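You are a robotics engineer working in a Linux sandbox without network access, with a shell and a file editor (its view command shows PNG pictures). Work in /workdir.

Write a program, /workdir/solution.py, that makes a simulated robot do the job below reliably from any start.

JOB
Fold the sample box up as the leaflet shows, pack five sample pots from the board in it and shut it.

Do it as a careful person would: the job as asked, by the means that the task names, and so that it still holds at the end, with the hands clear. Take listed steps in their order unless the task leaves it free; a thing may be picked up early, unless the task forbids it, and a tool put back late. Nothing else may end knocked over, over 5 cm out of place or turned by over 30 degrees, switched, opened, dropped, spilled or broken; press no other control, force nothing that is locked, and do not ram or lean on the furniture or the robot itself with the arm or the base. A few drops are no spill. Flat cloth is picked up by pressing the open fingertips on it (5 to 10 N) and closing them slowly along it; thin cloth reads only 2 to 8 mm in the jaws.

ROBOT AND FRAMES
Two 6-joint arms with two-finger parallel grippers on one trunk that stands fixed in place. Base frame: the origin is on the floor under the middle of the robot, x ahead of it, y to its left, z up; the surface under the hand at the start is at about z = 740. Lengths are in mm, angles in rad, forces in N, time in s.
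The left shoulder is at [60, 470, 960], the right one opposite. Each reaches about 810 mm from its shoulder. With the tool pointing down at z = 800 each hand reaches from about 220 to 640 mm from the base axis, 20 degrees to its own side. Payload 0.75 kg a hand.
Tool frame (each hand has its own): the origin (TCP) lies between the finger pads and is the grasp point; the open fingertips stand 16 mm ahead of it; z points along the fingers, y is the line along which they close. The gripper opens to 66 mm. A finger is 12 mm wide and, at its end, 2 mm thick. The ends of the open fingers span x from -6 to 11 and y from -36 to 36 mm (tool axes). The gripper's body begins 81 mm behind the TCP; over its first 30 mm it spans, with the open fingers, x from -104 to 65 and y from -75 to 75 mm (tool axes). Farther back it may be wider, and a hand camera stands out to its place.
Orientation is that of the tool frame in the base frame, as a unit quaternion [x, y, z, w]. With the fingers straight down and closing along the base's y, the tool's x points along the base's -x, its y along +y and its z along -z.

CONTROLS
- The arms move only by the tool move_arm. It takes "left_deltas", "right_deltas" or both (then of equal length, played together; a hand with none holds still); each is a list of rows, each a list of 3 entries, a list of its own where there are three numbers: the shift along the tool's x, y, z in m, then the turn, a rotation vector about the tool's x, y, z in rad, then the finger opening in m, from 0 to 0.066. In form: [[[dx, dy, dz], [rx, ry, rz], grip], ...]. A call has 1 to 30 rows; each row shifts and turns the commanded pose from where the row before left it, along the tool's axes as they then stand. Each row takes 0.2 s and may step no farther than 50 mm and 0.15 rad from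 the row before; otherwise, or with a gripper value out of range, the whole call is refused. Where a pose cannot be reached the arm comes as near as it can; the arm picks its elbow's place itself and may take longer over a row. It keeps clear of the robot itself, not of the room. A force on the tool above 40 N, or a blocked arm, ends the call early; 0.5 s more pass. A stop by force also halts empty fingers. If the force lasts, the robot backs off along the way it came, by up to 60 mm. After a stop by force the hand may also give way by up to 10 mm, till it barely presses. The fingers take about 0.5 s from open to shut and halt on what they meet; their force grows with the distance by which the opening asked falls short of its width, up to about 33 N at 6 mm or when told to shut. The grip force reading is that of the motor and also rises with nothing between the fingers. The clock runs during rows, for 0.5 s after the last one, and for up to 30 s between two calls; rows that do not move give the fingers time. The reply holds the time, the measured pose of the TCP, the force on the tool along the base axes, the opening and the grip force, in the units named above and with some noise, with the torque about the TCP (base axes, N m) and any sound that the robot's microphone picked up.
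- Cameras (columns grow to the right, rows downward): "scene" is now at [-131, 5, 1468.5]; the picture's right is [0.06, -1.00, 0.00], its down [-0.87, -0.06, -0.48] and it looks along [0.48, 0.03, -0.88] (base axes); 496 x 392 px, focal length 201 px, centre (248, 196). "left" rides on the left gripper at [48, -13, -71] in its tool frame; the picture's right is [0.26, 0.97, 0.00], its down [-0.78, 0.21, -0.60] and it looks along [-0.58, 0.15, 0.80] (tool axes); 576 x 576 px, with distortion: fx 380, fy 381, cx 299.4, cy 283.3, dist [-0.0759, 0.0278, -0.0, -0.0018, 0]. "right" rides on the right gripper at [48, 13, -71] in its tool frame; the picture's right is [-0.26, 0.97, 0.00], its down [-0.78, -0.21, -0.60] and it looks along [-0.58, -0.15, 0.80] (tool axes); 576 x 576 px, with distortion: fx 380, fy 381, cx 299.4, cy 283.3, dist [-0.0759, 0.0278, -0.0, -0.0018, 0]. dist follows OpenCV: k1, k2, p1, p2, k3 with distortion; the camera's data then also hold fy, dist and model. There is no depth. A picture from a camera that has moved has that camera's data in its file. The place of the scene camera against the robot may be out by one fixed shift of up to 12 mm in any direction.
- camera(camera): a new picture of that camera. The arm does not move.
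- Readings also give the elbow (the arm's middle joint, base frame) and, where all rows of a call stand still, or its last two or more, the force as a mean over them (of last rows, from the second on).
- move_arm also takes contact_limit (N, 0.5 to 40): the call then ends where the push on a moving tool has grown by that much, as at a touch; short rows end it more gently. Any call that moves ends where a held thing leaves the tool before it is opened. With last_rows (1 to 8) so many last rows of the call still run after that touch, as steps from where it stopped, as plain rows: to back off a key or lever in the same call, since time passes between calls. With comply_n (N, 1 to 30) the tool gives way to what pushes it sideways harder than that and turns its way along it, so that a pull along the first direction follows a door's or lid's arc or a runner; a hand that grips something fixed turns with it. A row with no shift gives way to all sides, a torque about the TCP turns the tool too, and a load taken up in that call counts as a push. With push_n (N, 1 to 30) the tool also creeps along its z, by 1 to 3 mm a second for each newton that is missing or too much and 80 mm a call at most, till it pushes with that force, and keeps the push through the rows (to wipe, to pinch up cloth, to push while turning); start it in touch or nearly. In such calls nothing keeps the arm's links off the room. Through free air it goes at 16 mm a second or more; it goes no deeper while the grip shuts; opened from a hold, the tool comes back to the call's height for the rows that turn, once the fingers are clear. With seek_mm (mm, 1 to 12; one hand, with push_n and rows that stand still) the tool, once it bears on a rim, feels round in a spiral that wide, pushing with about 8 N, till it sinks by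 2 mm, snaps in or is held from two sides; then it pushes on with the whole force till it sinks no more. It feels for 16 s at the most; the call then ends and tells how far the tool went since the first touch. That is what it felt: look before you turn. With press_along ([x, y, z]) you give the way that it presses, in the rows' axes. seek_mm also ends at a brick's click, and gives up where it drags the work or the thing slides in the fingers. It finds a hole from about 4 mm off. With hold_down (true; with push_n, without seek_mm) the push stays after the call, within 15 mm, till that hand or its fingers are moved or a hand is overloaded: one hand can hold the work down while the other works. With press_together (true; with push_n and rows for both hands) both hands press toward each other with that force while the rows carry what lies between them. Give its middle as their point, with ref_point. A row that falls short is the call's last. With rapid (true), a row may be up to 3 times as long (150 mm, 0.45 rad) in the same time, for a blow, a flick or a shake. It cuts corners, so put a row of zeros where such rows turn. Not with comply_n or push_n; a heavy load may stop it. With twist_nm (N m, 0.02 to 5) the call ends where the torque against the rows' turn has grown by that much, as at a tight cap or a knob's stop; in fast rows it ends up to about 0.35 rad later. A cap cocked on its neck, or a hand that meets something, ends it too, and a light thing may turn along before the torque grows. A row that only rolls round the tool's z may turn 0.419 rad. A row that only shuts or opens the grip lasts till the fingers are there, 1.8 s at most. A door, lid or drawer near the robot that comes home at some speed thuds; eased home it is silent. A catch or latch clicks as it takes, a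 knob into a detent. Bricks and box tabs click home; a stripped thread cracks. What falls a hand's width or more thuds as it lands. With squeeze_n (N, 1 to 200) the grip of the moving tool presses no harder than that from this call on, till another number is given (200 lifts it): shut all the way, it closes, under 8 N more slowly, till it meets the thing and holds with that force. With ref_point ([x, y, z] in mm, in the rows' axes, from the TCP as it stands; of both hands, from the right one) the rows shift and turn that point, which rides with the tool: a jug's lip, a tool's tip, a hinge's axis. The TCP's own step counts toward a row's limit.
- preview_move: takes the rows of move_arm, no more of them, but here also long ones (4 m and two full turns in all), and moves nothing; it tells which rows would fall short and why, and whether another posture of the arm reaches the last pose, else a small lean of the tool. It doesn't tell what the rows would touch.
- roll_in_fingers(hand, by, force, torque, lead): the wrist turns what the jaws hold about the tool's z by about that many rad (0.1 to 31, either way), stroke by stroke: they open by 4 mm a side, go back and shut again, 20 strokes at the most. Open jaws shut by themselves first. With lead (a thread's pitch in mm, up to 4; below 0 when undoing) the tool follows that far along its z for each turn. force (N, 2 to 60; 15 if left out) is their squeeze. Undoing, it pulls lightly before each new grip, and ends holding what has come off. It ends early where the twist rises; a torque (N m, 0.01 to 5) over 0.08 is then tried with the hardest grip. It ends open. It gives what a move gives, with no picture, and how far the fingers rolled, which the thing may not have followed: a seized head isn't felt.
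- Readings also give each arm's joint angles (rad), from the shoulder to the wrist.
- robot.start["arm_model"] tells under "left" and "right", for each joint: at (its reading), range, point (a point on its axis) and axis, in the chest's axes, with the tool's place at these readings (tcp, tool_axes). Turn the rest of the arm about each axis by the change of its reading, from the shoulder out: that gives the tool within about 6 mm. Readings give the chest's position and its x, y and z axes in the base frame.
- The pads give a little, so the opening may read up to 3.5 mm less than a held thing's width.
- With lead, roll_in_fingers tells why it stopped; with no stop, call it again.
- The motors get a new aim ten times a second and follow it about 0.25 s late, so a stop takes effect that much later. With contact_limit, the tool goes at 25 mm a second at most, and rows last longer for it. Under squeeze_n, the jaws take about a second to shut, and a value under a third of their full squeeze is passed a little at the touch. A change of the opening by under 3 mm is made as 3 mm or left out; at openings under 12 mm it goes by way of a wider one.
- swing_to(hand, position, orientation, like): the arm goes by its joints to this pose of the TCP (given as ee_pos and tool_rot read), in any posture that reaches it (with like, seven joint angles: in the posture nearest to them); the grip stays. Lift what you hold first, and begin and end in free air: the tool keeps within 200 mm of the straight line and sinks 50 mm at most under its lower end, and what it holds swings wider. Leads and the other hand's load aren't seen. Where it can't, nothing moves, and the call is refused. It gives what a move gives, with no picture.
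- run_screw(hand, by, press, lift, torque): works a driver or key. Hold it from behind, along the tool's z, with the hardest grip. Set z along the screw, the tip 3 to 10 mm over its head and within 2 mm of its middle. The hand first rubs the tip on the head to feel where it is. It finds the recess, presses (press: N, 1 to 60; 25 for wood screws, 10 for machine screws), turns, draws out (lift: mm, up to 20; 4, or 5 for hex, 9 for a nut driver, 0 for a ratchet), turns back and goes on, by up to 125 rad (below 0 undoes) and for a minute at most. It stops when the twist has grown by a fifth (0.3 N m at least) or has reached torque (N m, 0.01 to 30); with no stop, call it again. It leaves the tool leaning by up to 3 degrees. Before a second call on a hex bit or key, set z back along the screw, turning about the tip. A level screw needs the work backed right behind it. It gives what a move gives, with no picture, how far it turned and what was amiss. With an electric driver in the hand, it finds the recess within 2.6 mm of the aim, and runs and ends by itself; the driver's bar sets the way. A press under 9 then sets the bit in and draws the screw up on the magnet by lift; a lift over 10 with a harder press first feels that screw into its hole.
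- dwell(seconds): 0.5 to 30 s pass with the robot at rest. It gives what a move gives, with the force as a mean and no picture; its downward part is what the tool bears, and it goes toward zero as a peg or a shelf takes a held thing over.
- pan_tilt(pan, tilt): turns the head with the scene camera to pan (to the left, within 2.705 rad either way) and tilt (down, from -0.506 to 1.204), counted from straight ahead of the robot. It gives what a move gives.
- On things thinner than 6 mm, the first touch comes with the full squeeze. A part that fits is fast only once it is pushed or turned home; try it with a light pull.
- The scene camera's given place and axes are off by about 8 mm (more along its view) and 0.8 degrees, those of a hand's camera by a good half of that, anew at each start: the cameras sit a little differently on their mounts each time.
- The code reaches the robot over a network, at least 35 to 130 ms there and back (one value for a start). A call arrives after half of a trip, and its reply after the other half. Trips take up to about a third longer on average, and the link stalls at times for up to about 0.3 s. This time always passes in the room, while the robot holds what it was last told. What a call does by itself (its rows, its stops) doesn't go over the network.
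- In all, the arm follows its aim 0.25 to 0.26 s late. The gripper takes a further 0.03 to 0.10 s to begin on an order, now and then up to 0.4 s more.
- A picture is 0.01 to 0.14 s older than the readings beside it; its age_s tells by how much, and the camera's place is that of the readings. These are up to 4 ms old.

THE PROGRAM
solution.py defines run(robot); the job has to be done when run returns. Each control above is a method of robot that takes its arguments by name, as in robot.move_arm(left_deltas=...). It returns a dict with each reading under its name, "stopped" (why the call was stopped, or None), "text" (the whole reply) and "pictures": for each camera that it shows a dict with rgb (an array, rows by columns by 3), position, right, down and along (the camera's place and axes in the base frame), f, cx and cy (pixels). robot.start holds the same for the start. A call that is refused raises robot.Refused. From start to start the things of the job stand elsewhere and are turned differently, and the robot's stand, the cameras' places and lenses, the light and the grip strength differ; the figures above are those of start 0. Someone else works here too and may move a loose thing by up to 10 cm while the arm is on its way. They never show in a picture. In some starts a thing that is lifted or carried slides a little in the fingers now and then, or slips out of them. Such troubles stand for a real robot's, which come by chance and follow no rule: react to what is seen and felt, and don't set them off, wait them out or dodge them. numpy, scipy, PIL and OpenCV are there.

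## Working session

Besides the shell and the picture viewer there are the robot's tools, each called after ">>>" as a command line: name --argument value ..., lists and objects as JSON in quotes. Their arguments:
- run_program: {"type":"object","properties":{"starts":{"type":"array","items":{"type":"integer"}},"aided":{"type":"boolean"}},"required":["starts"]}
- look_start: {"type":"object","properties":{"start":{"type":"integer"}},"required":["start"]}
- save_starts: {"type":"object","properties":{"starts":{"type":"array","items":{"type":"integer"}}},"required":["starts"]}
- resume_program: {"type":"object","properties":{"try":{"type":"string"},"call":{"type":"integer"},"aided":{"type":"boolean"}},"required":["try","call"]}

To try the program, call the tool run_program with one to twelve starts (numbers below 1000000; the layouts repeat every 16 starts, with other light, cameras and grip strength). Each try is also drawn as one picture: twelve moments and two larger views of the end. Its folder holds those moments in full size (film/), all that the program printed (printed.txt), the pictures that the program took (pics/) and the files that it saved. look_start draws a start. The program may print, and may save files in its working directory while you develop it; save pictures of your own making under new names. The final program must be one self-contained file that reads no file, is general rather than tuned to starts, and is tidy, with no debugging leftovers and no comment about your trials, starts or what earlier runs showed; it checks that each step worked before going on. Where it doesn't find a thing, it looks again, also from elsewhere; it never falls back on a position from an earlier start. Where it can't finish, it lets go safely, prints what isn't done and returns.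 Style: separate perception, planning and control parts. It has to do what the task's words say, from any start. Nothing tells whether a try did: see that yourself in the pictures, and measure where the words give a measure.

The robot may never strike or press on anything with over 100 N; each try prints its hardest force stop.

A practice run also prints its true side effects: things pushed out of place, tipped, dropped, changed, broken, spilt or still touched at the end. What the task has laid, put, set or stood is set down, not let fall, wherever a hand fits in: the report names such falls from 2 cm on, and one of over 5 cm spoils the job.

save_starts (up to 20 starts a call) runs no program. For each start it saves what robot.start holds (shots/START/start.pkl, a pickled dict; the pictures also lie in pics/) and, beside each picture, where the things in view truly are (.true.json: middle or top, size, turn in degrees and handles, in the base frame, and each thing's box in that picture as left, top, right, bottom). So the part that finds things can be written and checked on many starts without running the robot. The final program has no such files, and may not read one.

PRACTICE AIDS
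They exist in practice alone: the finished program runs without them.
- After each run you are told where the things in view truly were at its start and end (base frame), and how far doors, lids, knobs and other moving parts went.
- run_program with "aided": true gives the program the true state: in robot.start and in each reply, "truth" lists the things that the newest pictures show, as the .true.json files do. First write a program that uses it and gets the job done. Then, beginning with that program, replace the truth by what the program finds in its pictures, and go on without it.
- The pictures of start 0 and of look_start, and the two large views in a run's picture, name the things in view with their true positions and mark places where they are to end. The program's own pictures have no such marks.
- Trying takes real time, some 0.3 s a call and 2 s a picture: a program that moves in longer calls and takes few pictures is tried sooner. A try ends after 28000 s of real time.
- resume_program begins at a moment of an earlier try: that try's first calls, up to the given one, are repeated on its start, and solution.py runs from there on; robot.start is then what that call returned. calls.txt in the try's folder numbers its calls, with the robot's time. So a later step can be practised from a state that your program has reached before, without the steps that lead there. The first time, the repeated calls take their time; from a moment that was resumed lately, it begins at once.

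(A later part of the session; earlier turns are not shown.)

```bash
cd /workdir && sed -n 330,640p src/e_job.py
```

```text
            self.world = self.world.bent({'wall top': rest_angle(90)})
            rig.move(hand, strokes['part'])
        self.roll_over(hand, strokes)
        self.let_go(plan)

    def roll_over(self, hand, strokes):
        """Takes the inner wall down over the ears, and works it lower till its tabs click."""
        rig, clicks = self.rig, self.rig.clicks
        rig.move(hand, strokes['rear'] + strokes['roll'], squeeze_n=200)
        self.note('rolled')
        rig.move(hand, strokes['squeeze'])
        self.expect(hand, *DOUBLE_WALL, 'the inner wall has not come down')
        self.world = self.world.bent({'wall top': 80.0})
        for shears in range(1, 7):
            rig.move(hand, strokes['shear'])
            self.note('sheared', rig.gap(hand))
            rig.move(hand, strokes['regrip'])
            if shears > 2 and rig.clicks > clicks:
                break
        rig.move(hand, strokes['leave'])
        if rig.clicks == clicks:
            raise Trouble('the tabs have not clicked')

    def fold_back(self, plan, step):
        rig, hand = self.rig, plan.hand
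        strokes = self.begin(plan)
        rig.move(hand, strokes['descend'] + strokes['hold'], squeeze_n=12)
        self.expect(hand, *ONE_CARD, 'the wing is not between the fingers')
        rig.move(hand, strokes['rise'])
        rig.wait(SETTING_TIME)
        self.expect(hand, *ONE_CARD, 'the wing has left the fingers')
        rig.move(hand, strokes['sink'] + strokes['leave'])
        self.let_go(plan)

    def fold_lid(self, plan, step):
        rig, back, front = self.rig, plan.hand, plan.partner.hand
        tucking = self.begin(plan.partner)
        self.reach(back, self.placed(plan)['descend'])
        self.confirm(back)
        sweeping = self.placed(plan)
        rig.move(front, tucking['descend'])
        rig.move(back, sweeping['descend'] + sweeping['sweep'])
        self.note('swept')
        rig.move(front, tucking['around'] + tucking['take'])
        self.tuck(front, tucking)
        rig.wait(SETTING_TIME)
        rig.move(front, tucking['leave'])
        rig.move(back, sweeping['leave'])
        rig.wait(SETTING_TIME)

    def tuck(self, hand, strokes):
        """Pushes the flap in and the lid down. A flap that is felt to land on the wall is pushed farther in."""
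        rig, inward = self.rig, self.world.box.frame.rot[:, 1]
        for farther in (0, 5, 8):
            rig.move(hand, (strokes['push'] + strokes['tuck']).shifted(farther * inward))
            self.note('tuck', rig.force(hand) @ self.world.box.frame.rot)
            if rig.force(hand)[2] < LID_BLOCKED:
                rig.move(hand, strokes['slip'] + strokes['press'])
                self.note('press', rig.force(hand) @ self.world.box.frame.rot)
                if rig.force(hand)[2] < 1.5 * LID_BLOCKED:
                    return
            rig.move(hand, strokes['slip'][-1] + strokes['take'][[-1] * 4])
        raise Trouble('the flap does not go in behind the front wall')

    def slide(self, plan, places):
        """Takes hold of the box and moves it through these places."""
        rig, hand = self.rig, plan.hand
        strokes = self.begin(plan)
        home = self.world.box.frame.inverse()
        rig.move(hand, strokes['descend'])
        if plan.way.touching:
            rig.move(hand, strokes['hold'], squeeze_n=25)
            self.expect(hand, *ONE_CARD, 'the wall is not between the fingers')
            held = strokes['hold'][-1].shifted(2 * Z)
        else:
            rig.press(hand, strokes['hold'], 12)
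            held = strokes['hold']
        path = [held.placed(on_table(place) @ home) for place in places[1:]]
        path = sum(path[1:], path[0])
        if not plan.way.touching:
            path = path.pushing(6 * unit(np.diff(path.tip, axis=0, prepend=held.tip)) - 12 * Z)
        self.world = self.world.at(places[len(places) // 2])
        rig.move(hand, path)
        self.world = self.world.at(places[-1])
        rig.move(hand, self.placed(plan)['leave'])

    def spot_pot(self, hand, foot):
        """Where the pot truly stands that is expected at this foot, or None."""
        seen = find_pots(self.rig.picture(hand), foot[:2], (24, 24), foot[2] - TABLE_Z)
        return seen[0] if seen else None

    def lower(self, hand, pose, height, **options):
        """Comes straight down to a pose from this height, slowly at the end; tells whether the hand got there."""
        way = pose.shifted(height * Z).onward((10 - height) * Z, 18) + pose.shifted(10 * Z).onward(-10 * Z, 3.5)
        arrived = self.rig.follow(hand, way, **options)
        self.note('lowered', self.rig.locate(hand, pose) - pose.tip[-1], self.rig.force(hand)[2])
        return arrived and self.rig.locate(hand, pose)[2] < pose.tip[-1, 2] + HELD_UP

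    def pick(self, plan):
        """Looks for the pot from above and again from close by, and takes it; gives the place where it stood."""
        rig, hand = self.rig, plan.hand
        self.park(OTHER[hand])
        self.reach(hand, plan.pick.shifted(plan.start + HOVER * Z))
        foot = self.spot_pot(hand, plan.start)
        if foot is None:
            raise NoPot('a pot is not where it was')
        self.note('pot', foot - plan.start)
        pick = plan.pick.shifted(foot)
        rig.move(hand, pick.shifted(HOVER * Z).onward((NEAR - HOVER) * Z, 20))
        again = self.spot_pot(hand, foot)
        self.note('again', *([] if again is None else [again - foot]))
        if again is None or np.linalg.norm(again - foot) > MOVED / 2:
            raise Astray('a pot has moved')
        if not self.lower(hand, pick, NEAR):
            raise Trouble('the fingers have come down on something')
        self.world = self.world.without(plan.start)
        rig.move(hand, pick.shut()[[0] * 5], squeeze_n=15)
        self.expect(hand, *POT_HELD, 'the pot is not between the fingers')
        return foot

    def release(self, hand, pose):
        self.rig.move(hand, pose[[0] * 3] + pose.onward(HOVER * Z, 20))

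    def put_back(self, hand, home):
        self.rig.wait(1)
        if self.rig.gap(hand) > POT_HELD[0]:
            self.reach(hand, home.shut().shifted(HOVER * Z), laden=True)
            self.lower(hand, home.shut().shifted(-2 * Z), HOVER, carrying=True)
            self.release(hand, home)

    def carry(self, plan):
        """A pot that cannot be taken to its goal is put back."""
        rig, hand, box, held = self.rig, plan.hand, self.world.box, plan.place.shut()
        home, goal = plan.pick.shifted(self.pick(plan)), plan.goal
        try:
            rig.move(hand, home.shut().onward(HOVER * Z, 16), carrying=True)
            self.reach(hand, held.shifted(goal + HOVER * Z), laden=True)
            if self.world.in_box(goal):
                self.confirm(hand, [pot_solid(goal + HOVER * Z, 4)])
                goal = self.world.box.frame.out(box.frame.into(goal))
            self.expect(hand, *POT_HELD, 'the pot has slipped')
            if not self.lower(hand, held.shifted(goal - 2 * Z), HOVER, carrying=True):
                rig.move(hand, held.shifted(goal + HOVER * Z))
                raise Trouble('the pot has come down on something')
        except Trouble:
            self.put_back(hand, home)
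            raise
        self.release(hand, plan.place.shifted(goal))
        foot = self.spot_pot(hand, goal)
        if foot is None:
            raise Trouble('the pot does not stand where it was put')
        self.note('stands', foot - goal)
        if self.world.in_box(foot):
            self.world.packed.append(self.world.box.frame.into(foot)[:2])
        else:
            self.world.pots.append(foot)


# ======================================================================================================================
# The job: order, checks and second tries
# ======================================================================================================================

MOST_TROUBLES = 25


class Job(Hands):
    def __init__(self, robot):
        super().__init__(robot)
        self.done, self.spent, self.snags, self.troubles = set(), [], [], 0

    def work(self):
        self.survey()
        self.fold(FOLDING, PACKING + CLOSING)
        self.pack()
        self.fold(CLOSING)

    def left_undone(self):
        return [step.name for step in sum(FOLDING + PACKING + CLOSING, []) if step.name not in self.done]

    def agenda(self, groups):
        left = [[step for step in group if step.name not in self.done] for group in groups]
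        return [group for group in left if group]

    def fold(self, groups, later=()):
        """Works through groups of steps; those of one group may come in any order.

        A lid that seems shut after some trouble is pressed home once more."""
        while self.agenda(groups):
            plan = step = None
            try:
                plan, step = self.next_step(self.agenda([*groups, *later]))
                before = self.world.box
                self.mark_before(plan, step)
                getattr(self, 'fold_' + step.kind)(plan, step)
                self.check(step)
            except Trouble as trouble:
                if plan is None or isinstance(trouble, Astray):
                    self.recover(trouble)
                    continue
                self.spent.append(plan.way)
                self.recover(trouble, step.doubts(), step.guesses())
                if not step.holds(self.world.box) or (step.kind == 'lid' and not step.holds(before)):
                    continue
            self.done.add(step.name)
            self.mark(step.name)

    def check(self, step):
        """Sees that the panels have stayed where the step has taken them. A lid that is shut hides the pots."""
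        before, self.world = self.world.box, self.world.bent(step.result)
        view, seen = self.look()
        if step.kind == 'back':
            angles = find_angles([(view, seen)], self.world.screens(), step.doubts())
            seen, self.world = seen.bent(angles), self.world.bent(angles)
        if step.kind == 'lid':
            seen = seen.bent({'lid': 0.0} if len(self.pots_in_box(view)) > 1
                             else find_angles([(view, seen)], (), {'lid': 112}))
        self.note('seen', *[seen.angles[name] for name in step.panels])
        if not step.holds(seen) or apart(seen, before) > 2 * MOVED:
            raise Trouble(f'the {step.name} may not have stayed')

    def pack(self):
        """Packs the pots, where the lid is to be shut if the box can be taken there, and counts them."""
        false_pots, placed = [], False
        while 'pots' not in self.done:
            plan = None
            try:
                self.take_stock(false_pots)
                if len(self.world.packed) >= POT_COUNT:
                    self.done.add('pots')
                elif not placed:
                    placed = True
                    self.move_box(PACKING + CLOSING)
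                self.mark('before pots')
                while len(self.world.packed) < POT_COUNT:
                    plan = plan_packing(self.world)
                    if plan is None:
                        false_pots, placed = [], False
                        raise Trouble('no pot is in sight and in reach')
                    self.carry(plan)
            except Trouble as trouble:
                if isinstance(trouble, NoPot):
                    false_pots = false_pots[-1:] + [plan.start]
                self.recover(trouble)
        self.mark('pots')

    def recover(self, trouble, in_doubt=(), guesses=({},)):
        """Takes the hands away and finds the box anew; gives up when there has been too much trouble."""
        while True:
            self.note('TROUBLE', str(trouble))
            self.troubles += 1
            if self.troubles > MOST_TROUBLES:
                raise trouble
            try:
                for hand in HANDS:
                    self.withdraw(hand)
                before = self.world.box
                self.look(in_doubt, guesses)
                self.false_alarm = isinstance(trouble, Astray) and apart(before, self.world.box) < MOVED / 2
                self.note('found', *[self.world.box.angles[name] for name in [*in_doubt, *guesses[0]]])
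                return
            except Trouble as more:
                trouble = more

    def fresh_plan(self, ways):
        """A way that has failed is taken again only if no other will do."""
        fresh = [way for way in ways if way not in self.spent]
        return choose(fresh or ways, self.world, AMPLE - 5) or choose(ways, self.world)

    def next_step(self, agenda):
        """A plan for one of the steps that are due, after moving the box if that makes room for it."""
        for least in (GOOD_ROOM, -np.inf):
            plans = [(self.fresh_plan(step.ways(self.world.box)), step) for step in agenda[0]]
            plans = [(plan, step) for plan, step in plans if plan and plan.merit >= least]
            if plans:
                return max(plans, key=lambda entry: entry[0].merit)
            self.move_box(agenda)
        raise Trouble(f'the {agenda[0][0].name} cannot be reached')

    def move_box(self, agenda):
        self.watch_board()
        path = plan_station(self.world, agenda, self.snags)
        self.note('station', *([] if path is None else [path[-1]]))
        while path is not None and len(path) > 1:
            plan, part = plan_slide(self.world, path, self.spent)
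            if not plan:
                return
            self.spent.append(plan.way)
            self.slide(plan, part)
            self.spent.pop()
            self.look()
            if apart(self.world.box, self.world.box.at(part[-1])) > 3 * MOVED:
                self.snags.append(part[np.argmin(place_gaps(part, self.world.box.place)):][:4][-1])
                raise Trouble('the box has not followed the hand')
            path = path[len(part) - 1:]

    def stand_clear(self):
        for move, hand in itertools.product((self.withdraw, self.park), HANDS) if self.world else ():
            with contextlib.suppress(Trouble):
                move(hand)


def run(robot):
    job = Job(robot)
    try:
        job.work()
    except Trouble as trouble:
        print(f'Giving up: {trouble}. Not done: {", ".join(job.left_undone())}.')
    finally:
        job.stand_clear()
```

```bash
cd /workdir && sed -n 1,470p src/c_plan.py
```

```text
# ======================================================================================================================
# Planning: room for the arms
# ======================================================================================================================

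WRIST_REACH, BODY_MARGIN, HAND_MARGIN, FINGER_MARGIN, AMPLE = 597.0, 8.0, 14.0, 2.0, 20.0


def joint_room(joints):
    """For each posture, how far it is from the ends of the arm's range, in mm at the hand."""
    ends = np.minimum(joints - JOINT_RANGE[:, 0], JOINT_RANGE[:, 1] - joints).min(-1)
    upper = np.linalg.norm(UPPER_ARM)
    bend = joints[..., 2] - np.arctan2(UPPER_ARM[0], UPPER_ARM[2])
    stretch = np.sqrt(upper ** 2 + FOREARM ** 2 + 2 * upper * FOREARM * np.cos(bend))
    return np.minimum(200 * (ends - 0.09), WRIST_REACH - stretch)


def ball_room(balls, world, touching=(), leading=()):
    """For each posture, the mm that hand and forearm have to spare, but for panels that they touch or lead along."""
    clear = np.where(ON_FINGER, np.inf, balls[..., 2] - TABLE_Z - CARD)
    for solid in world.fixtures():
        clear = np.minimum(clear, solid.distance(balls))
    near = np.full_like(clear, np.inf)
    for name, solid in [*world.box.raised_solids().items(), *enumerate(world.contents())]:
        if name not in leading:
            near = np.minimum(near, np.where(ON_FINGER & (name in touching), np.inf, solid.distance(balls)))
    clear, near = clear - BALL_RADII, near - BALL_RADII
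    return np.where(ON_FINGER, 3 * (np.minimum(clear, near) - FINGER_MARGIN),
                    np.minimum(clear - BODY_MARGIN, 3 * (near - 2 * FINGER_MARGIN))).min(-1)


def room_between(balls, others):
    """For each posture of one arm, the mm to spare from all the postures of the other."""
    centres, radii = others.reshape(-1, 3), np.tile(BALL_RADII, others[..., 0, 0].size)
    gaps = np.min([cKDTree(centres[radii == radius]).query(balls)[0] - radius for radius in np.unique(radii)], axis=0)
    return (gaps - BALL_RADII).min(-1) - HAND_MARGIN


def park_joints(hand):
    waist = 40.0 if hand == 'left' else 0.0
    return solve_arm(hand, SHOULDER[hand] + vectors(200 * cosd(waist), 200 * sind(waist), 80), hand_rot(waist + 90))


def plan_travel(hand, start, goal, gap, world, others, laden=False):
    """Joint angles along a free way between two postures, lifting the arm as far as needed."""
    def spare(joints):
        arm = Arm(hand, joints)
        balls = arm.balls(gap)
        rooms = [ball_room(balls, world), room_between(balls, others)]
        if laden:
            solids = [TABLE, *world.fixtures(), *world.box.solids().values()]
            rooms += [solid.distance(arm.tcp + arm.rot @ PADS) - 1.5 * POT_RADIUS for solid in solids]
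        return np.min(rooms, axis=0)

    def least_spare(postures):
        return spare(polyline(postures, 0.06)).min()

    def way_out(joints):
        options = joints + grid((-0.2, 0, 0.2), (0, -0.15, -0.3), (-0.3, 0, 0.3), [0], [0], [0])
        options = options[joint_room(options) >= min(joint_room(joints), 0)]
        return max(options, key=lambda option: (min(least_spare([joints, option]), needed), spare(option[None])[0]))

    def lifting(first, last):
        lifts = sorted(itertools.product((0, 0.12, 0.25, 0.4, 0.6), repeat=2), key=sum)
        drawn_in = [np.r_[end[0], park_joints(hand)[1:3], end[3:]] for end in (first, last)]
        for middle, (one, other) in itertools.product(([], drawn_in), lifts):
            yield [first, first - one * np.eye(6)[1], *middle, last - other * np.eye(6)[1], last]

    def routes():
        yield from lifting(start, goal)
        for route in lifting(way_out(start), way_out(goal)):
            yield [start, *route, goal]

    at_ends = spare(np.array([start, goal])).min()
    for needed in (min(6.0, at_ends - 1), min(0.0, at_ends - 3)):
        for route in routes():
            if least_spare(route) >= needed:
                return polyline(route, 0.17)[1:]
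    raise Trouble(f'there is no free way for the {hand} arm')


def leaning(hand, points, lean, roll):
    """Fingers down, the wrist leaning toward the arm's shoulder."""
    x, y, _ = np.moveaxis(SHOULDER[hand] - points, -1, 0)
    return hand_rot(np.degrees(np.arctan2(y, x)), lean) @ turn(2, roll)


def plan_view(hand, seat, points, distance, world, others, near, taken=()):
    """A posture in which the hand's camera sees most of these points, from another side than in the views taken."""
    target = points.mean(0)
    lean, roll, factor = grid(np.arange(-30, 46, 7.5), np.arange(-180, 180, 15.0), [0.8, 1.0, 1.25]).T
    rots = leaning(hand, target, lean, roll)
    along = rots @ seat.rot[:, 2]
    tcps = target - along * (distance * factor)[:, None] - rots @ seat.origin
    joints = solve_arm(hand, tcps, rots)
    rays = unit((points - tcps[:, None]) @ rots - seat.origin)
    fingers = hand_balls(FULL_GAP)[BALL_SIDES != 0] - seat.origin
    hidden = ((fingers ** 2).sum(-1) - (rays @ fingers.T) ** 2 < (HAND_BALLS[BALL_SIDES != 0, 3] + 3) ** 2).any(-1)
    seen = ~hidden & (np.abs(rays @ seat.rot[:, :2]).max(-1) < 0.7 * rays @ seat.rot[:, 2])
    merit = (80 * seen.mean(-1) - 60 * np.hypot(along[:, 0], along[:, 1]) ** 2 - 50 * np.abs(factor - 1)
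             - 4 * np.abs(joints - near).max(-1))
    for view in taken:
        merit += 25 * np.minimum(np.linalg.norm(rots[:, :, 0] - view.carrier().rot[:, 0], axis=-1), 1.4)
    reachable = np.flatnonzero(joint_room(joints) > 5)
    balls = Arm(hand, joints[reachable]).balls(FULL_GAP)
    free = reachable[(ball_room(balls, world) > 12) & (room_between(balls, others) > 10)
                     & (balls[..., 2].min(-1) > TABLE_Z + 70)]
    return joints[free[np.argmax(merit[free])]] if len(free) else None


# ======================================================================================================================
# Planning: the strokes of each step, in the frame of the box
# ======================================================================================================================

@dataclass(eq=False)
class Way:
    """One way to do a step: named strokes, the panels that the fingers touch, and the panel angles passed through."""
    strokes: dict
    touching: tuple = ()
    stages: tuple = ({},)
    held_on: tuple = ()
    cost: float = 0.0
    frame: Frame = field(default_factory=lambda: Frame.flat(0, 0, 0))
    leading: tuple = ()
    partners: tuple = ()

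    def __post_init__(self):
        self.outline = sum((s[np.unique(np.linspace(0, len(s) - 1, 4).astype(int))] for s in self.strokes.values()),
                           next(iter(self.strokes.values()))[0]).placed(self.frame)


@dataclass
class Plan:
    """A way and the hand that takes it; for the other hand, a pose that holds the box down or a plan of its own."""
    way: Way
    hand: str
    merit: float
    hold: Stroke = None
    partner: 'Plan' = None


def on_flap(radius, angle, inward=0.0):
    """In the frame of a crease, a point of its flap."""
    return vectors(-radius * cosd(angle) + inward * sind(angle), 0,
                   CARD / 2 + radius * sind(angle) + inward * cosd(angle))


def level_tilt(gap, clear=0.0):
    """The tilt at which one finger stands on the card and the other is so far off the table."""
    return -np.degrees(np.arcsin((CARD - clear) / gap))


def seating(flip, lean, beyond=6.0):
    """One finger comes down on the table beyond a flap's edge, and the hand rocks onto the other, behind the crease."""
    outer = vectors(BEHIND - FULL_GAP, 0, 0)
    rots = hand_rot(0, level_tilt(FULL_GAP) + np.array([-SEAT_ROCK, 0, SEAT_ROCK, SEAT_ROCK]), lean, flip)
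    above = np.r_[vectors(-beyond, 0, [75, 45, 22, 12, 7]), ramp([-beyond, 0, 7], 7 * Z, 4)]
    return {'descend': Stroke.of_tip(outer + above, rots[0], FULL_GAP, -flip),
            'outer seat': Stroke.of_tip(outer, rots[0], FULL_GAP, -flip),
            'inner seat': Stroke.of_tip(vectors(BEHIND, 0, CARD), rots[1:], FULL_GAP, flip, force=-SEAT_PUSH * Z)}


def pumping(length, flip, lean, lifts):
    """The outer finger takes the flap by its edge, and the hand rocks on the inner one to lift it.

    The flap keeps a part of each lift, so that the next one, from the next of these angles, takes it higher."""
    strokes = {}
    for number, start in enumerate(lifts):
        anchors = vectors((4 if number else BEHIND) - np.interp(RISES, [4, 22], [0, 2]), 0, CARD)
        to_edge = on_flap(length, start + RISES, -CARD / 2) - anchors
        slopes, width = np.degrees(np.arctan2(to_edge[:, 2], -to_edge[:, 0])), np.linalg.norm(to_edge, axis=1)
        tilts = slopes - slopes[0] + level_tilt(width[0], TIP_CLEAR + start / 15)
        gaps = width * cosd(slopes - tilts)
        closing = np.r_[FULL_GAP, ramp(FULL_GAP, gaps[0], 5), [gaps[0]] * 3]
        opening = np.minimum(gaps[-1] + 3 + 5 * np.arange(9), FULL_GAP)
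        skimming = hand_rot(0, level_tilt(closing, TIP_CLEAR + (start + closing - gaps[0]) / 15), lean, flip)
        pinch = Stroke.of_tip(anchors[0], skimming, closing, flip,
                              np.where(closing > gaps[0], closing, gaps[0] - OVERCLOSE), (3, 0, -15.5))
        rock = Stroke.of_tip(anchors, hand_rot(0, tilts, lean, flip), gaps, flip, gaps[0] - OVERCLOSE / 2, (3, 0, -19))
        ease = Stroke.of_tip(anchors[-1], hand_rot(0, np.linspace(tilts[-1], 2, 9), lean, flip), opening, flip)
        strokes.update({f'pinch {number}': pinch, f'rock {number}': rock,
                        f'ease {number}': (rock[[-1, -1]] + ease).pushing(LIGHT_PUSH)})
    return strokes


def firming(hand, crease):
    """The force to add through a rock: an arm that lifts an edge toward itself tends to lose its footing."""
    away = np.clip(0.15 + 3 * unit(crease.into(SHOULDER[hand]))[0], 0, 1)
    return away * vectors(5, 0, np.interp(RISES, [22, 36], [-6, 0])) @ crease.rot.T


def forking(length, flip, lean):
    """From the end of the prising, one finger goes under the lifted flap, the other comes down on it, and they shut."""
    tilt, gap, depth = -30.0, 34.0, 20.0
    upward, across = vectors(sind(tilt), 0, cosd(tilt)), vectors(cosd(tilt), 0, -sind(tilt))
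    beside = on_flap(length, 19, -CARD / 2) - 3 * across
    under = beside - upward * (beside[2] - 3) / upward[2]
    share, rot = np.linspace(0, 1, 9)[1:], hand_rot(0, tilt, lean, flip)
    fork = Stroke.of_tip(np.linspace(vectors(4 - FULL_GAP, 0, 9), under, 9)[1:],
                         hand_rot(0, 4 + (tilt - 4) * share, lean, flip),
                         FULL_GAP + (gap - FULL_GAP) * share ** 2, -flip)
    inner = on_flap(length - depth, np.array([28, 28, 39, 50, 60, 60, 60]), CARD / 2)
    meet = Stroke.of_tip(np.linspace(under + across * gap, inner[0], 6)[1:-1], rot, np.linspace(gap, 14, 6)[1:-1], flip)
    shut = Stroke.of_tip(inner, rot, [14, 14, 10, 6, CARD, CARD, CARD], flip, [14, 14, 10, 6, 0, 0, 0])
    return {'fork': fork, 'shut': meet + shut}, length - depth


def swinging(radius, start, end, flip, lean, gap=0.0):
    angles = ramp(start, end, 6)
    return Stroke.of_tip(on_flap(radius, angles), hand_rot(0, angles - 90, lean, flip), gap)


def creasing(start, behind, points, flip, lean):
    """With a standing flap between the fingers, one goes down behind it; the other presses it over by these points."""
    anchor = vectors(behind, 0, CARD)
    over = Stroke.of_tip(anchor + 10 * Z, hand_rot(0, 3, lean, flip), FULL_GAP, flip)
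    to_flap = np.r_[vectors([-64], 0, [3]), points - anchor]
    gaps, tilts = np.linalg.norm(to_flap, axis=1), np.degrees(np.arctan2(to_flap[:, 2], -to_flap[:, 0]))
    crease = Stroke.of_tip(anchor, hand_rot(0, tilts, lean, flip), gaps, flip, force=-18 * Z)
    part = Stroke.of_tip(np.linspace(start, anchor + 10 * Z, 7)[1:],
                         hand_rot(0, np.linspace(-15, 3, 7)[1:], lean, flip),
                         np.minimum(np.linspace(0, 80, 7)[1:], FULL_GAP), flip)
    back = replace(crease, grip=gaps + 4)[np.r_[-1, len(gaps) - 1:0:-2]].pushing(LIGHT_PUSH)
    return {'part': part, 'anchor': over.shifted(-10 * Z), 'crease': crease,
            'leave': back + over + over.onward(70 * Z, 20)}


SEAT_ROCK, SEAT_PUSH, SEAT_LEVER, TIP_CLEAR, BEHIND = 2.2, 12.0, 56.0, 0.4, 7.0
PUMP, OVERCLOSE, SWING, EAR_PEAK, LIGHT_PUSH = 43.0, 11.0, 128.0, 147.0, -10 * Z
FLAP_PEAKS = {'left side': 158.0, 'right side': 158.0, 'left lid wing': 172.0,
              'right lid wing': 172.0, 'lid flap': 116.0}
FLAP_LIFTS, RISES = (0, 17), np.r_[np.linspace(0, 2.1, 5), 3, 4.5, ramp(4.5, PUMP, 3.5)]
LEANS = (0, -12, 12, -24, 24)


def rest_angle(peak):
    """Where a crease springs back to."""
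    return 0.65 * (peak - 11)


@functools.cache
def flap_ways(name):
    """Ways to fold a flap while its parent lies flat."""
    panel, peak, ways = PANELS[name], FLAP_PEAKS[name], []
    angles, swing = ramp(70, peak, 8), min(peak, SWING)
    points = np.r_[vectors([-14], 0, [17]), on_flap(np.linspace(24, 30, len(angles)), angles, -CARD / 2)]
    for along, flip, lean in itertools.product((0, -22, 22), (1, -1), LEANS):
        fork, radius = forking(panel.length, flip, lean)
        strokes = {**seating(flip, lean), **pumping(panel.length, flip, lean, FLAP_LIFTS), **fork,
                   'fold': swinging(radius, 60, swing, flip, lean),
                   'return': swinging(radius, swing, rest_angle(swing), flip, lean)}
        if peak > swing:
            strokes.update(creasing(on_flap(radius, rest_angle(swing)), 46, points, flip, lean))
        else:
            opened = strokes['return'][[-1] * 3].opened(34)
            strokes['leave'] = opened + opened.onward(-60 * opened.rot[0, :, 2], 20)
        ways.append(Way(strokes, (name,), ({name: 60}, {name: swing}), (), abs(along) / 8 + lean ** 2 / 45,
                        panel.frame @ Frame.flat(0, along, 0)))
    return tuple(ways)


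@functools.cache
def ear_ways(name):
    """One finger stands inside the ear, and the other comes round it from outside and takes the ear along.

    The first sweep keeps the finger flat on the ear, so that it cannot push the side wall over and jam the ear."""
    ear, side = PANELS[name], PANELS[PANELS[name].parent]
    outward, onward = -side.frame.rot[:, 0], -ear.frame.rot[:, 0]
    corner, push = vectors(side.crease[0], ear.crease[1], CARD), -16 * Z

    def beside_ear(radius, angle, clear):
        radius, angle, clear = (np.reshape(value, (-1, 1)) for value in (radius, angle, clear))
        return (corner + radius * (cosd(angle) * onward - sind(angle) * outward)
                + clear * (sind(angle) * onward + cosd(angle) * outward))

    def sweeping(radius, start, end, least, flip):
        angles = np.r_[[start] * 3, ramp(start, end, 7)]
        anchor = beside_ear(radius, end, -CARD / 2)[0]
        outer = beside_ear(np.maximum(radius * cosd(end - angles), least), angles,
                           np.r_[28, 20, 13, np.linspace(7, 0, len(angles) - 3)])
        x, y, _ = (anchor - outer).T
        gaps = np.minimum(np.hypot(x, y), FULL_GAP)
        rots = hand_rot(np.degrees(np.arctan2(y, x)), np.interp(gaps, [5, 40], [0, 4]), 0, flip)
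        return Stroke.of_tip(anchor, rots, gaps, flip)

    ways = []
    for flip in (1, -1):
        sweeps = [sweeping(*sweep, flip) for sweep in EAR_SWEEPS]
        strokes = {'descend': sweeps[0][[0] * 3].shifted(vectors(0, 0, [75, 45, 15]))}
        for number, (sweep, onward_sweep) in enumerate(zip(sweeps, sweeps[1:] + [None])):
            back = sweep[[-1, -1, -2, -3, -4, -5, -6, -8, -10, 1, 0, 0]].pushing(LIGHT_PUSH)
            if onward_sweep:
                ends = sweep[0] + onward_sweep[0]
                rots = Slerp([0, 4], Rotation.from_matrix(ends.rot))(range(5)).as_matrix()
                above = Stroke.of_tip(np.linspace(*ends.tip, 5) + 10 * Z, rots, FULL_GAP, flip)
            else:
                above = back.onward(70 * Z, 18).pushing(0)
            strokes.update({f'anchor {number}': sweep[0], f'return {number}': back + above,
                            f'sweep {number}': (sweep + sweep[[-1] * 2].shut()).pushing(push)})
        ways.append(Way(strokes, (name, ear.parent), tuple({name: angle} for angle in (0, 60, EAR_PEAK))))
    return tuple(ways)


EAR_SWEEPS = ((47, 0, 56, 26), (40, 26, 110, 30), (50, 58, EAR_PEAK, 30))
FRONT = ('front wall', 'wall top', 'inner wall', 'left front ear', 'right front ear')
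SIDES = ('left side', 'right side')
LID = ('back wall', 'lid', 'left lid wing', 'right lid wing', 'lid flap')
ROLLED, TWIST_TILT = dict.fromkeys(FRONT + SIDES, 90.0), -52.0


def raising(flip, lean):
    """The edge of the inner wall is bent up a little; the outer finger goes under it and lifts the front wall by it.

    The finger keeps to a circle that holds the three panels taut."""
    def outer(points, tilts=-45):
        return Stroke.of_tip(points, hand_rot(0, tilts, lean, flip), FULL_GAP, -flip)

    bending = {**seating(flip, lean),
               **pumping(PANELS['wall top'].length + PANELS['inner wall'].length, flip, lean, FLAP_LIFTS[:1])}
    under = (outer(np.linspace((-109, 0, 6), (-111, 0, 5), 8), np.linspace(-4, -45, 8))
             + outer(polyline([(-105, 0, 5), (-99, 0, 5.5), (-87, 0, 9)], 6.5)))
    slopes, sink = ramp(1, 86, 5), outer(on_flap(88, ramp(86, 27, 9)))
    return {**{name: stroke.shifted(-PANELS['front wall'].length * X) for name, stroke in bending.items()},
            'stand': under + outer(on_flap(np.interp(slopes, [15, 86], [87, 90]), slopes)), 'sink': sink,
            'enter': sink[[-1] * 4].shifted(np.outer([-70, -45, -20, 0], sink.rot[-1, :, 2]))}


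def twisting(flip, lean):
    """The fingers hold inner wall and wall top flat between them, so that only the crease at their tips can give."""
    wall, tilt = TWIST_TILT + 90, TWIST_TILT
    hinge, rot = on_flap(PANELS['front wall'].length, wall), hand_rot(0, tilt, lean, flip)
    gaps, tilts = np.r_[ramp(44, 6, 7), 3, 3, 3], ramp(tilt, tilt + 90, 6)
    insert = Stroke.of_tip(on_flap(ramp(86, PANELS['front wall'].length, 8), wall), rot, 44)
    twist = Stroke.of_tip(hinge, hand_rot(0, tilts, lean, flip), CARD, 0, 0)
    shares = np.linspace(0, 1, 9)[1:]
    part = Stroke.of_tip(on_flap(49 - 4 * shares, wall, -CARD / 2 - 6 * shares),
                         hand_rot(0, tilt + 50 * (1 - shares), lean, flip),
                         np.minimum(130 * shares, FULL_GAP), -flip)
    return {'clamp': insert + Stroke.of_tip(hinge, rot, gaps, 0, gaps * (gaps > CARD)), 'twist': twist,
            'part': twist[np.flatnonzero(tilts > tilt + 46)[::-1]] + part}


def rolling(flip, lean):
    """The outer finger backs the front wall, the inner one takes the inner wall down, and both squeeze it home."""
    walls = ramp(TWIST_TILT + 85, 90, 7)
    rear = Stroke.of_tip(on_flap(45.5, walls, -CARD / 2), hand_rot(0, TWIST_TILT, lean, flip), FULL_GAP, -flip,
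                         force=np.outer(walls / 90, 3 * X))

    def outside(heights, tilts, gaps, grips, inward, down):
        return Stroke.of_tip(vectors(-CARD / 2, 0, heights), hand_rot(0, tilts, lean, flip), gaps, -flip, grips,
                             vectors(inward, 0, np.negative(down)))

    gaps, tilts, heights, down = polyline([(FULL_GAP, TWIST_TILT, 47, 0), (22, -45, 47, 0), (22, -25, 46, 8),
                                           (23, -3, 45, 10), (35, -3, 38, 5), (36, 2, 28, 5), (36, 2, 9, 3)], 4).T
    closing = np.r_[ramp(36, 10, 2), 10, 10, 10]
    opened = outside(12, [4, 2, 0], 34, 34, 0, 0)
    return {'rear': rear, 'roll': outside(heights, tilts, gaps, gaps, 3, down),
            'squeeze': outside(9, np.interp(closing, [10, 26], [-1, 2]), closing,
                               np.minimum(closing, 2 * closing - 26), 3, 3),
            'shear': outside(9, np.r_[ramp(-2, 7, 1.5), 7, 7], 10, 0, 3, 6),
            'regrip': outside(9, [6, 3, 0, -3, -3, -3, -3, -3], [14] * 4 + [10] * 4, [14] * 4 + [0] * 4, 0, 0),
            'leave': opened + opened.onward(70 * Z, 20)}


@functools.cache
def front_ways():
    """Ways to raise the front wall and to roll it over the ears, with the body of the hand well between the ears."""
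    ways, stages = [], ({}, {'front wall': 45}, {'front wall': 75}, ROLLED)
    for flip, lean in itertools.product((1, -1), (0, -11, 11, -18, 18)):
        strokes = {**raising(flip, lean), **twisting(flip, lean), **rolling(flip, lean)}
        for along in 2.5 * flip - 0.78 * lean + np.array([0, -10, 10]):
            frame = PANELS['front wall'].frame @ Frame.flat(0, along, 0)
            ways.append(Way(strokes, FRONT, stages, ('rear of base',), abs(along) / 8 + lean ** 2 / 45, frame, FRONT))
    return tuple(ways)


@functools.cache
def wall_ways(name, angle=80.0):
    """Ways to take hold of a side wall that stands at about this angle, and to leave it upright."""
    ways = []
    for along, flip, lean in itertools.product((0, -30, 30), (1, -1), (0, -20, 20, -34, 34)):
        descend = Stroke.of_tip(on_flap(30, angle) + vectors(0, 0, [60, 35, 15, 0]),
                                hand_rot(0, angle - 90, lean, flip), 40)
        upright = swinging(30, angle, 90 if angle == 90 else 97, flip, lean)
        opened = upright[[-1] * 3].opened(34)
        strokes = {'descend': descend, 'hold': descend[[-1] * 4].opened(0),
                   'leave': upright + upright[[-1] * 3] + opened + opened.onward(60 * Z, 20)}
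        ways.append(Way(strokes, (name,), cost=abs(along) / 8 + abs(lean) / 3,
                        frame=PANELS[name].frame @ Frame.flat(0, along, 0)))
    return tuple(ways)


@functools.cache
def drag_ways():
    """Ways to drag the flat blank with a fingertip."""
    ways = []
    for heading, y in itertools.product(range(0, 360, 45), (30, 60)):
        descend = Stroke.of_tip(vectors(0, y, CARD + np.array([170, 120, 70, 40, 20, 10])), hand_rot(heading))
        ways.append(Way({'descend': descend, 'hold': descend[-1].shifted(-10 * Z), 'leave': descend[:1:-1]}))
    return tuple(ways)


def grip_ways(box):
    """Sets of ways to move the box: one for each side wall that stands, or else the ways to drag it."""
    angle = 90.0 if box.angles['front wall'] > 50 else 80.0
    return [wall_ways(name, angle) for name in SIDES if box.angles[name] > 50] or [drag_ways()]


def on_lid(wall, lid):
    """The frame that takes points of the flat lid to where they are at these angles of back wall and lid."""
    return PANELS['back wall'].folded(wall) @ PANELS['lid'].folded(lid)


@functools.cache
def back_ways(wall, lid):
    """Ways to raise the back wall from these angles by a wing of the lid, which swivels between the fingertips.

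    The base tips up less readily when it is held down on its floor than on the top of the front wall."""
    ways, walls = [], np.r_[wall, ramp(wall, max(BACK_PEAK - lid, wall + 8), 4)]
    stages = [{'back wall': min(angle, 90), 'lid': lid + max(angle - 90, 0)} for angle in walls]
    holds, lean_ranges = {('middle of base',): 0, FRONT[:3]: 14}, ((0, 38), (20, 44), (-20, 38))
    for (held_on, cost), side, flip, leans in itertools.product(holds.items(), (1, -1), (1, -1), lean_ranges):
        pivots = np.array([on_lid(*stage.values()).out([side * PANELS['lid'].outline[0, 0], 210, 30])
                           for stage in stages])
        rise = Stroke.of_pads(pivots, hand_rot(180, 0, np.interp(walls + lid, [0, BACK_PEAK], leans), flip))
        sink = rise[::-1][:int((walls > walls[-1] / 2).sum())]
        opened = sink[[-1] * 3].opened(34)
        strokes = {'descend': rise[[0] * 4].opened(40).shifted(np.outer([-70, -45, -20, 0], rise.rot[0, :, 2])),
                   'hold': rise[[0] * 4], 'rise': rise[1:], 'sink': sink,
                   'leave': opened + opened.onward(-60 * opened.rot[0, :, 2], 20)}
        ways.append(Way(strokes, (), (stages[0], stages[len(stages) // 2], stages[-1]), held_on,
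                        cost + abs(leans[0]) / 10, leading=LID))
    return tuple(ways)


def lid_top(slope, along):
    """A point on the outside of the lid, so far from its hinge, while the back wall stands."""
    return vectors(0, 74 - along * cosd(slope) + CARD / 2 * sind(slope),
                   50.7 + along * sind(slope) + CARD / 2 * cosd(slope))


@functools.cache
def tuck_ways():
    """Ways for the hand in front: it keeps the box from sliding, then takes the lid's edge and tucks the flap in."""
    ways = []
    for (tilt, gap, inmost), flip, lean in itertools.product(((-25, 35, 104), (-15, 40, 97)), (1, -1), LID_LEANS):
        def fork(points, tilts=tilt):
            return Stroke.of_tip(points, hand_rot(90, tilts, lean, flip), gap, flip)

        edge = inmost + 26
        around = polyline([(0, -84, 38), (0, -102, 60), (0, -102, 150), (0, -24, 178)], 14)
        slopes = ramp(50, 25, 2.5)
        pressed = fork(lid_top(np.array([7, 5, 3.5, 2, 1, 0.5]), 128))
        strokes = {'descend': fork(polyline([(0, -92, 110), (0, -86, 38), (0, -77, 36)], 15), -38),
                   'around': fork(around, np.interp(range(len(around)), [3, 9], [-38, tilt])),
                   'take': fork(np.r_[[(0, -16, 164)], lid_top(slopes, edge - (slopes - 25) / 5)]),
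                   'push': fork(lid_top(np.linspace(25, 21, 9), np.linspace(edge, inmost, 9))),
                   'tuck': fork(lid_top(ramp(21, 11, 2), inmost + np.array([0, 0, 1, 2, 3]))),
                   'slip': fork(lid_top(np.linspace(11, 9, 6), np.linspace(inmost + 6, 128, 6))),
                   'press': pressed, 'leave': pressed.onward(20 * Z, 4) + pressed.shifted(20 * Z).onward(60 * Z, 20)}
        ways.append(Way(strokes, FRONT, ({'back wall': 90, 'lid': 65},), cost=abs(lean) / 5, leading=LID))
    return tuple(ways)


@functools.cache
def lid_ways(creased):
    """Ways for the hand behind: one finger sweeps back wall and lid over, and the other ends as a stop behind the wall.

    The wall has to stand before the wings come down on the ears. So the lid is bent from low down, and a lid that is
```

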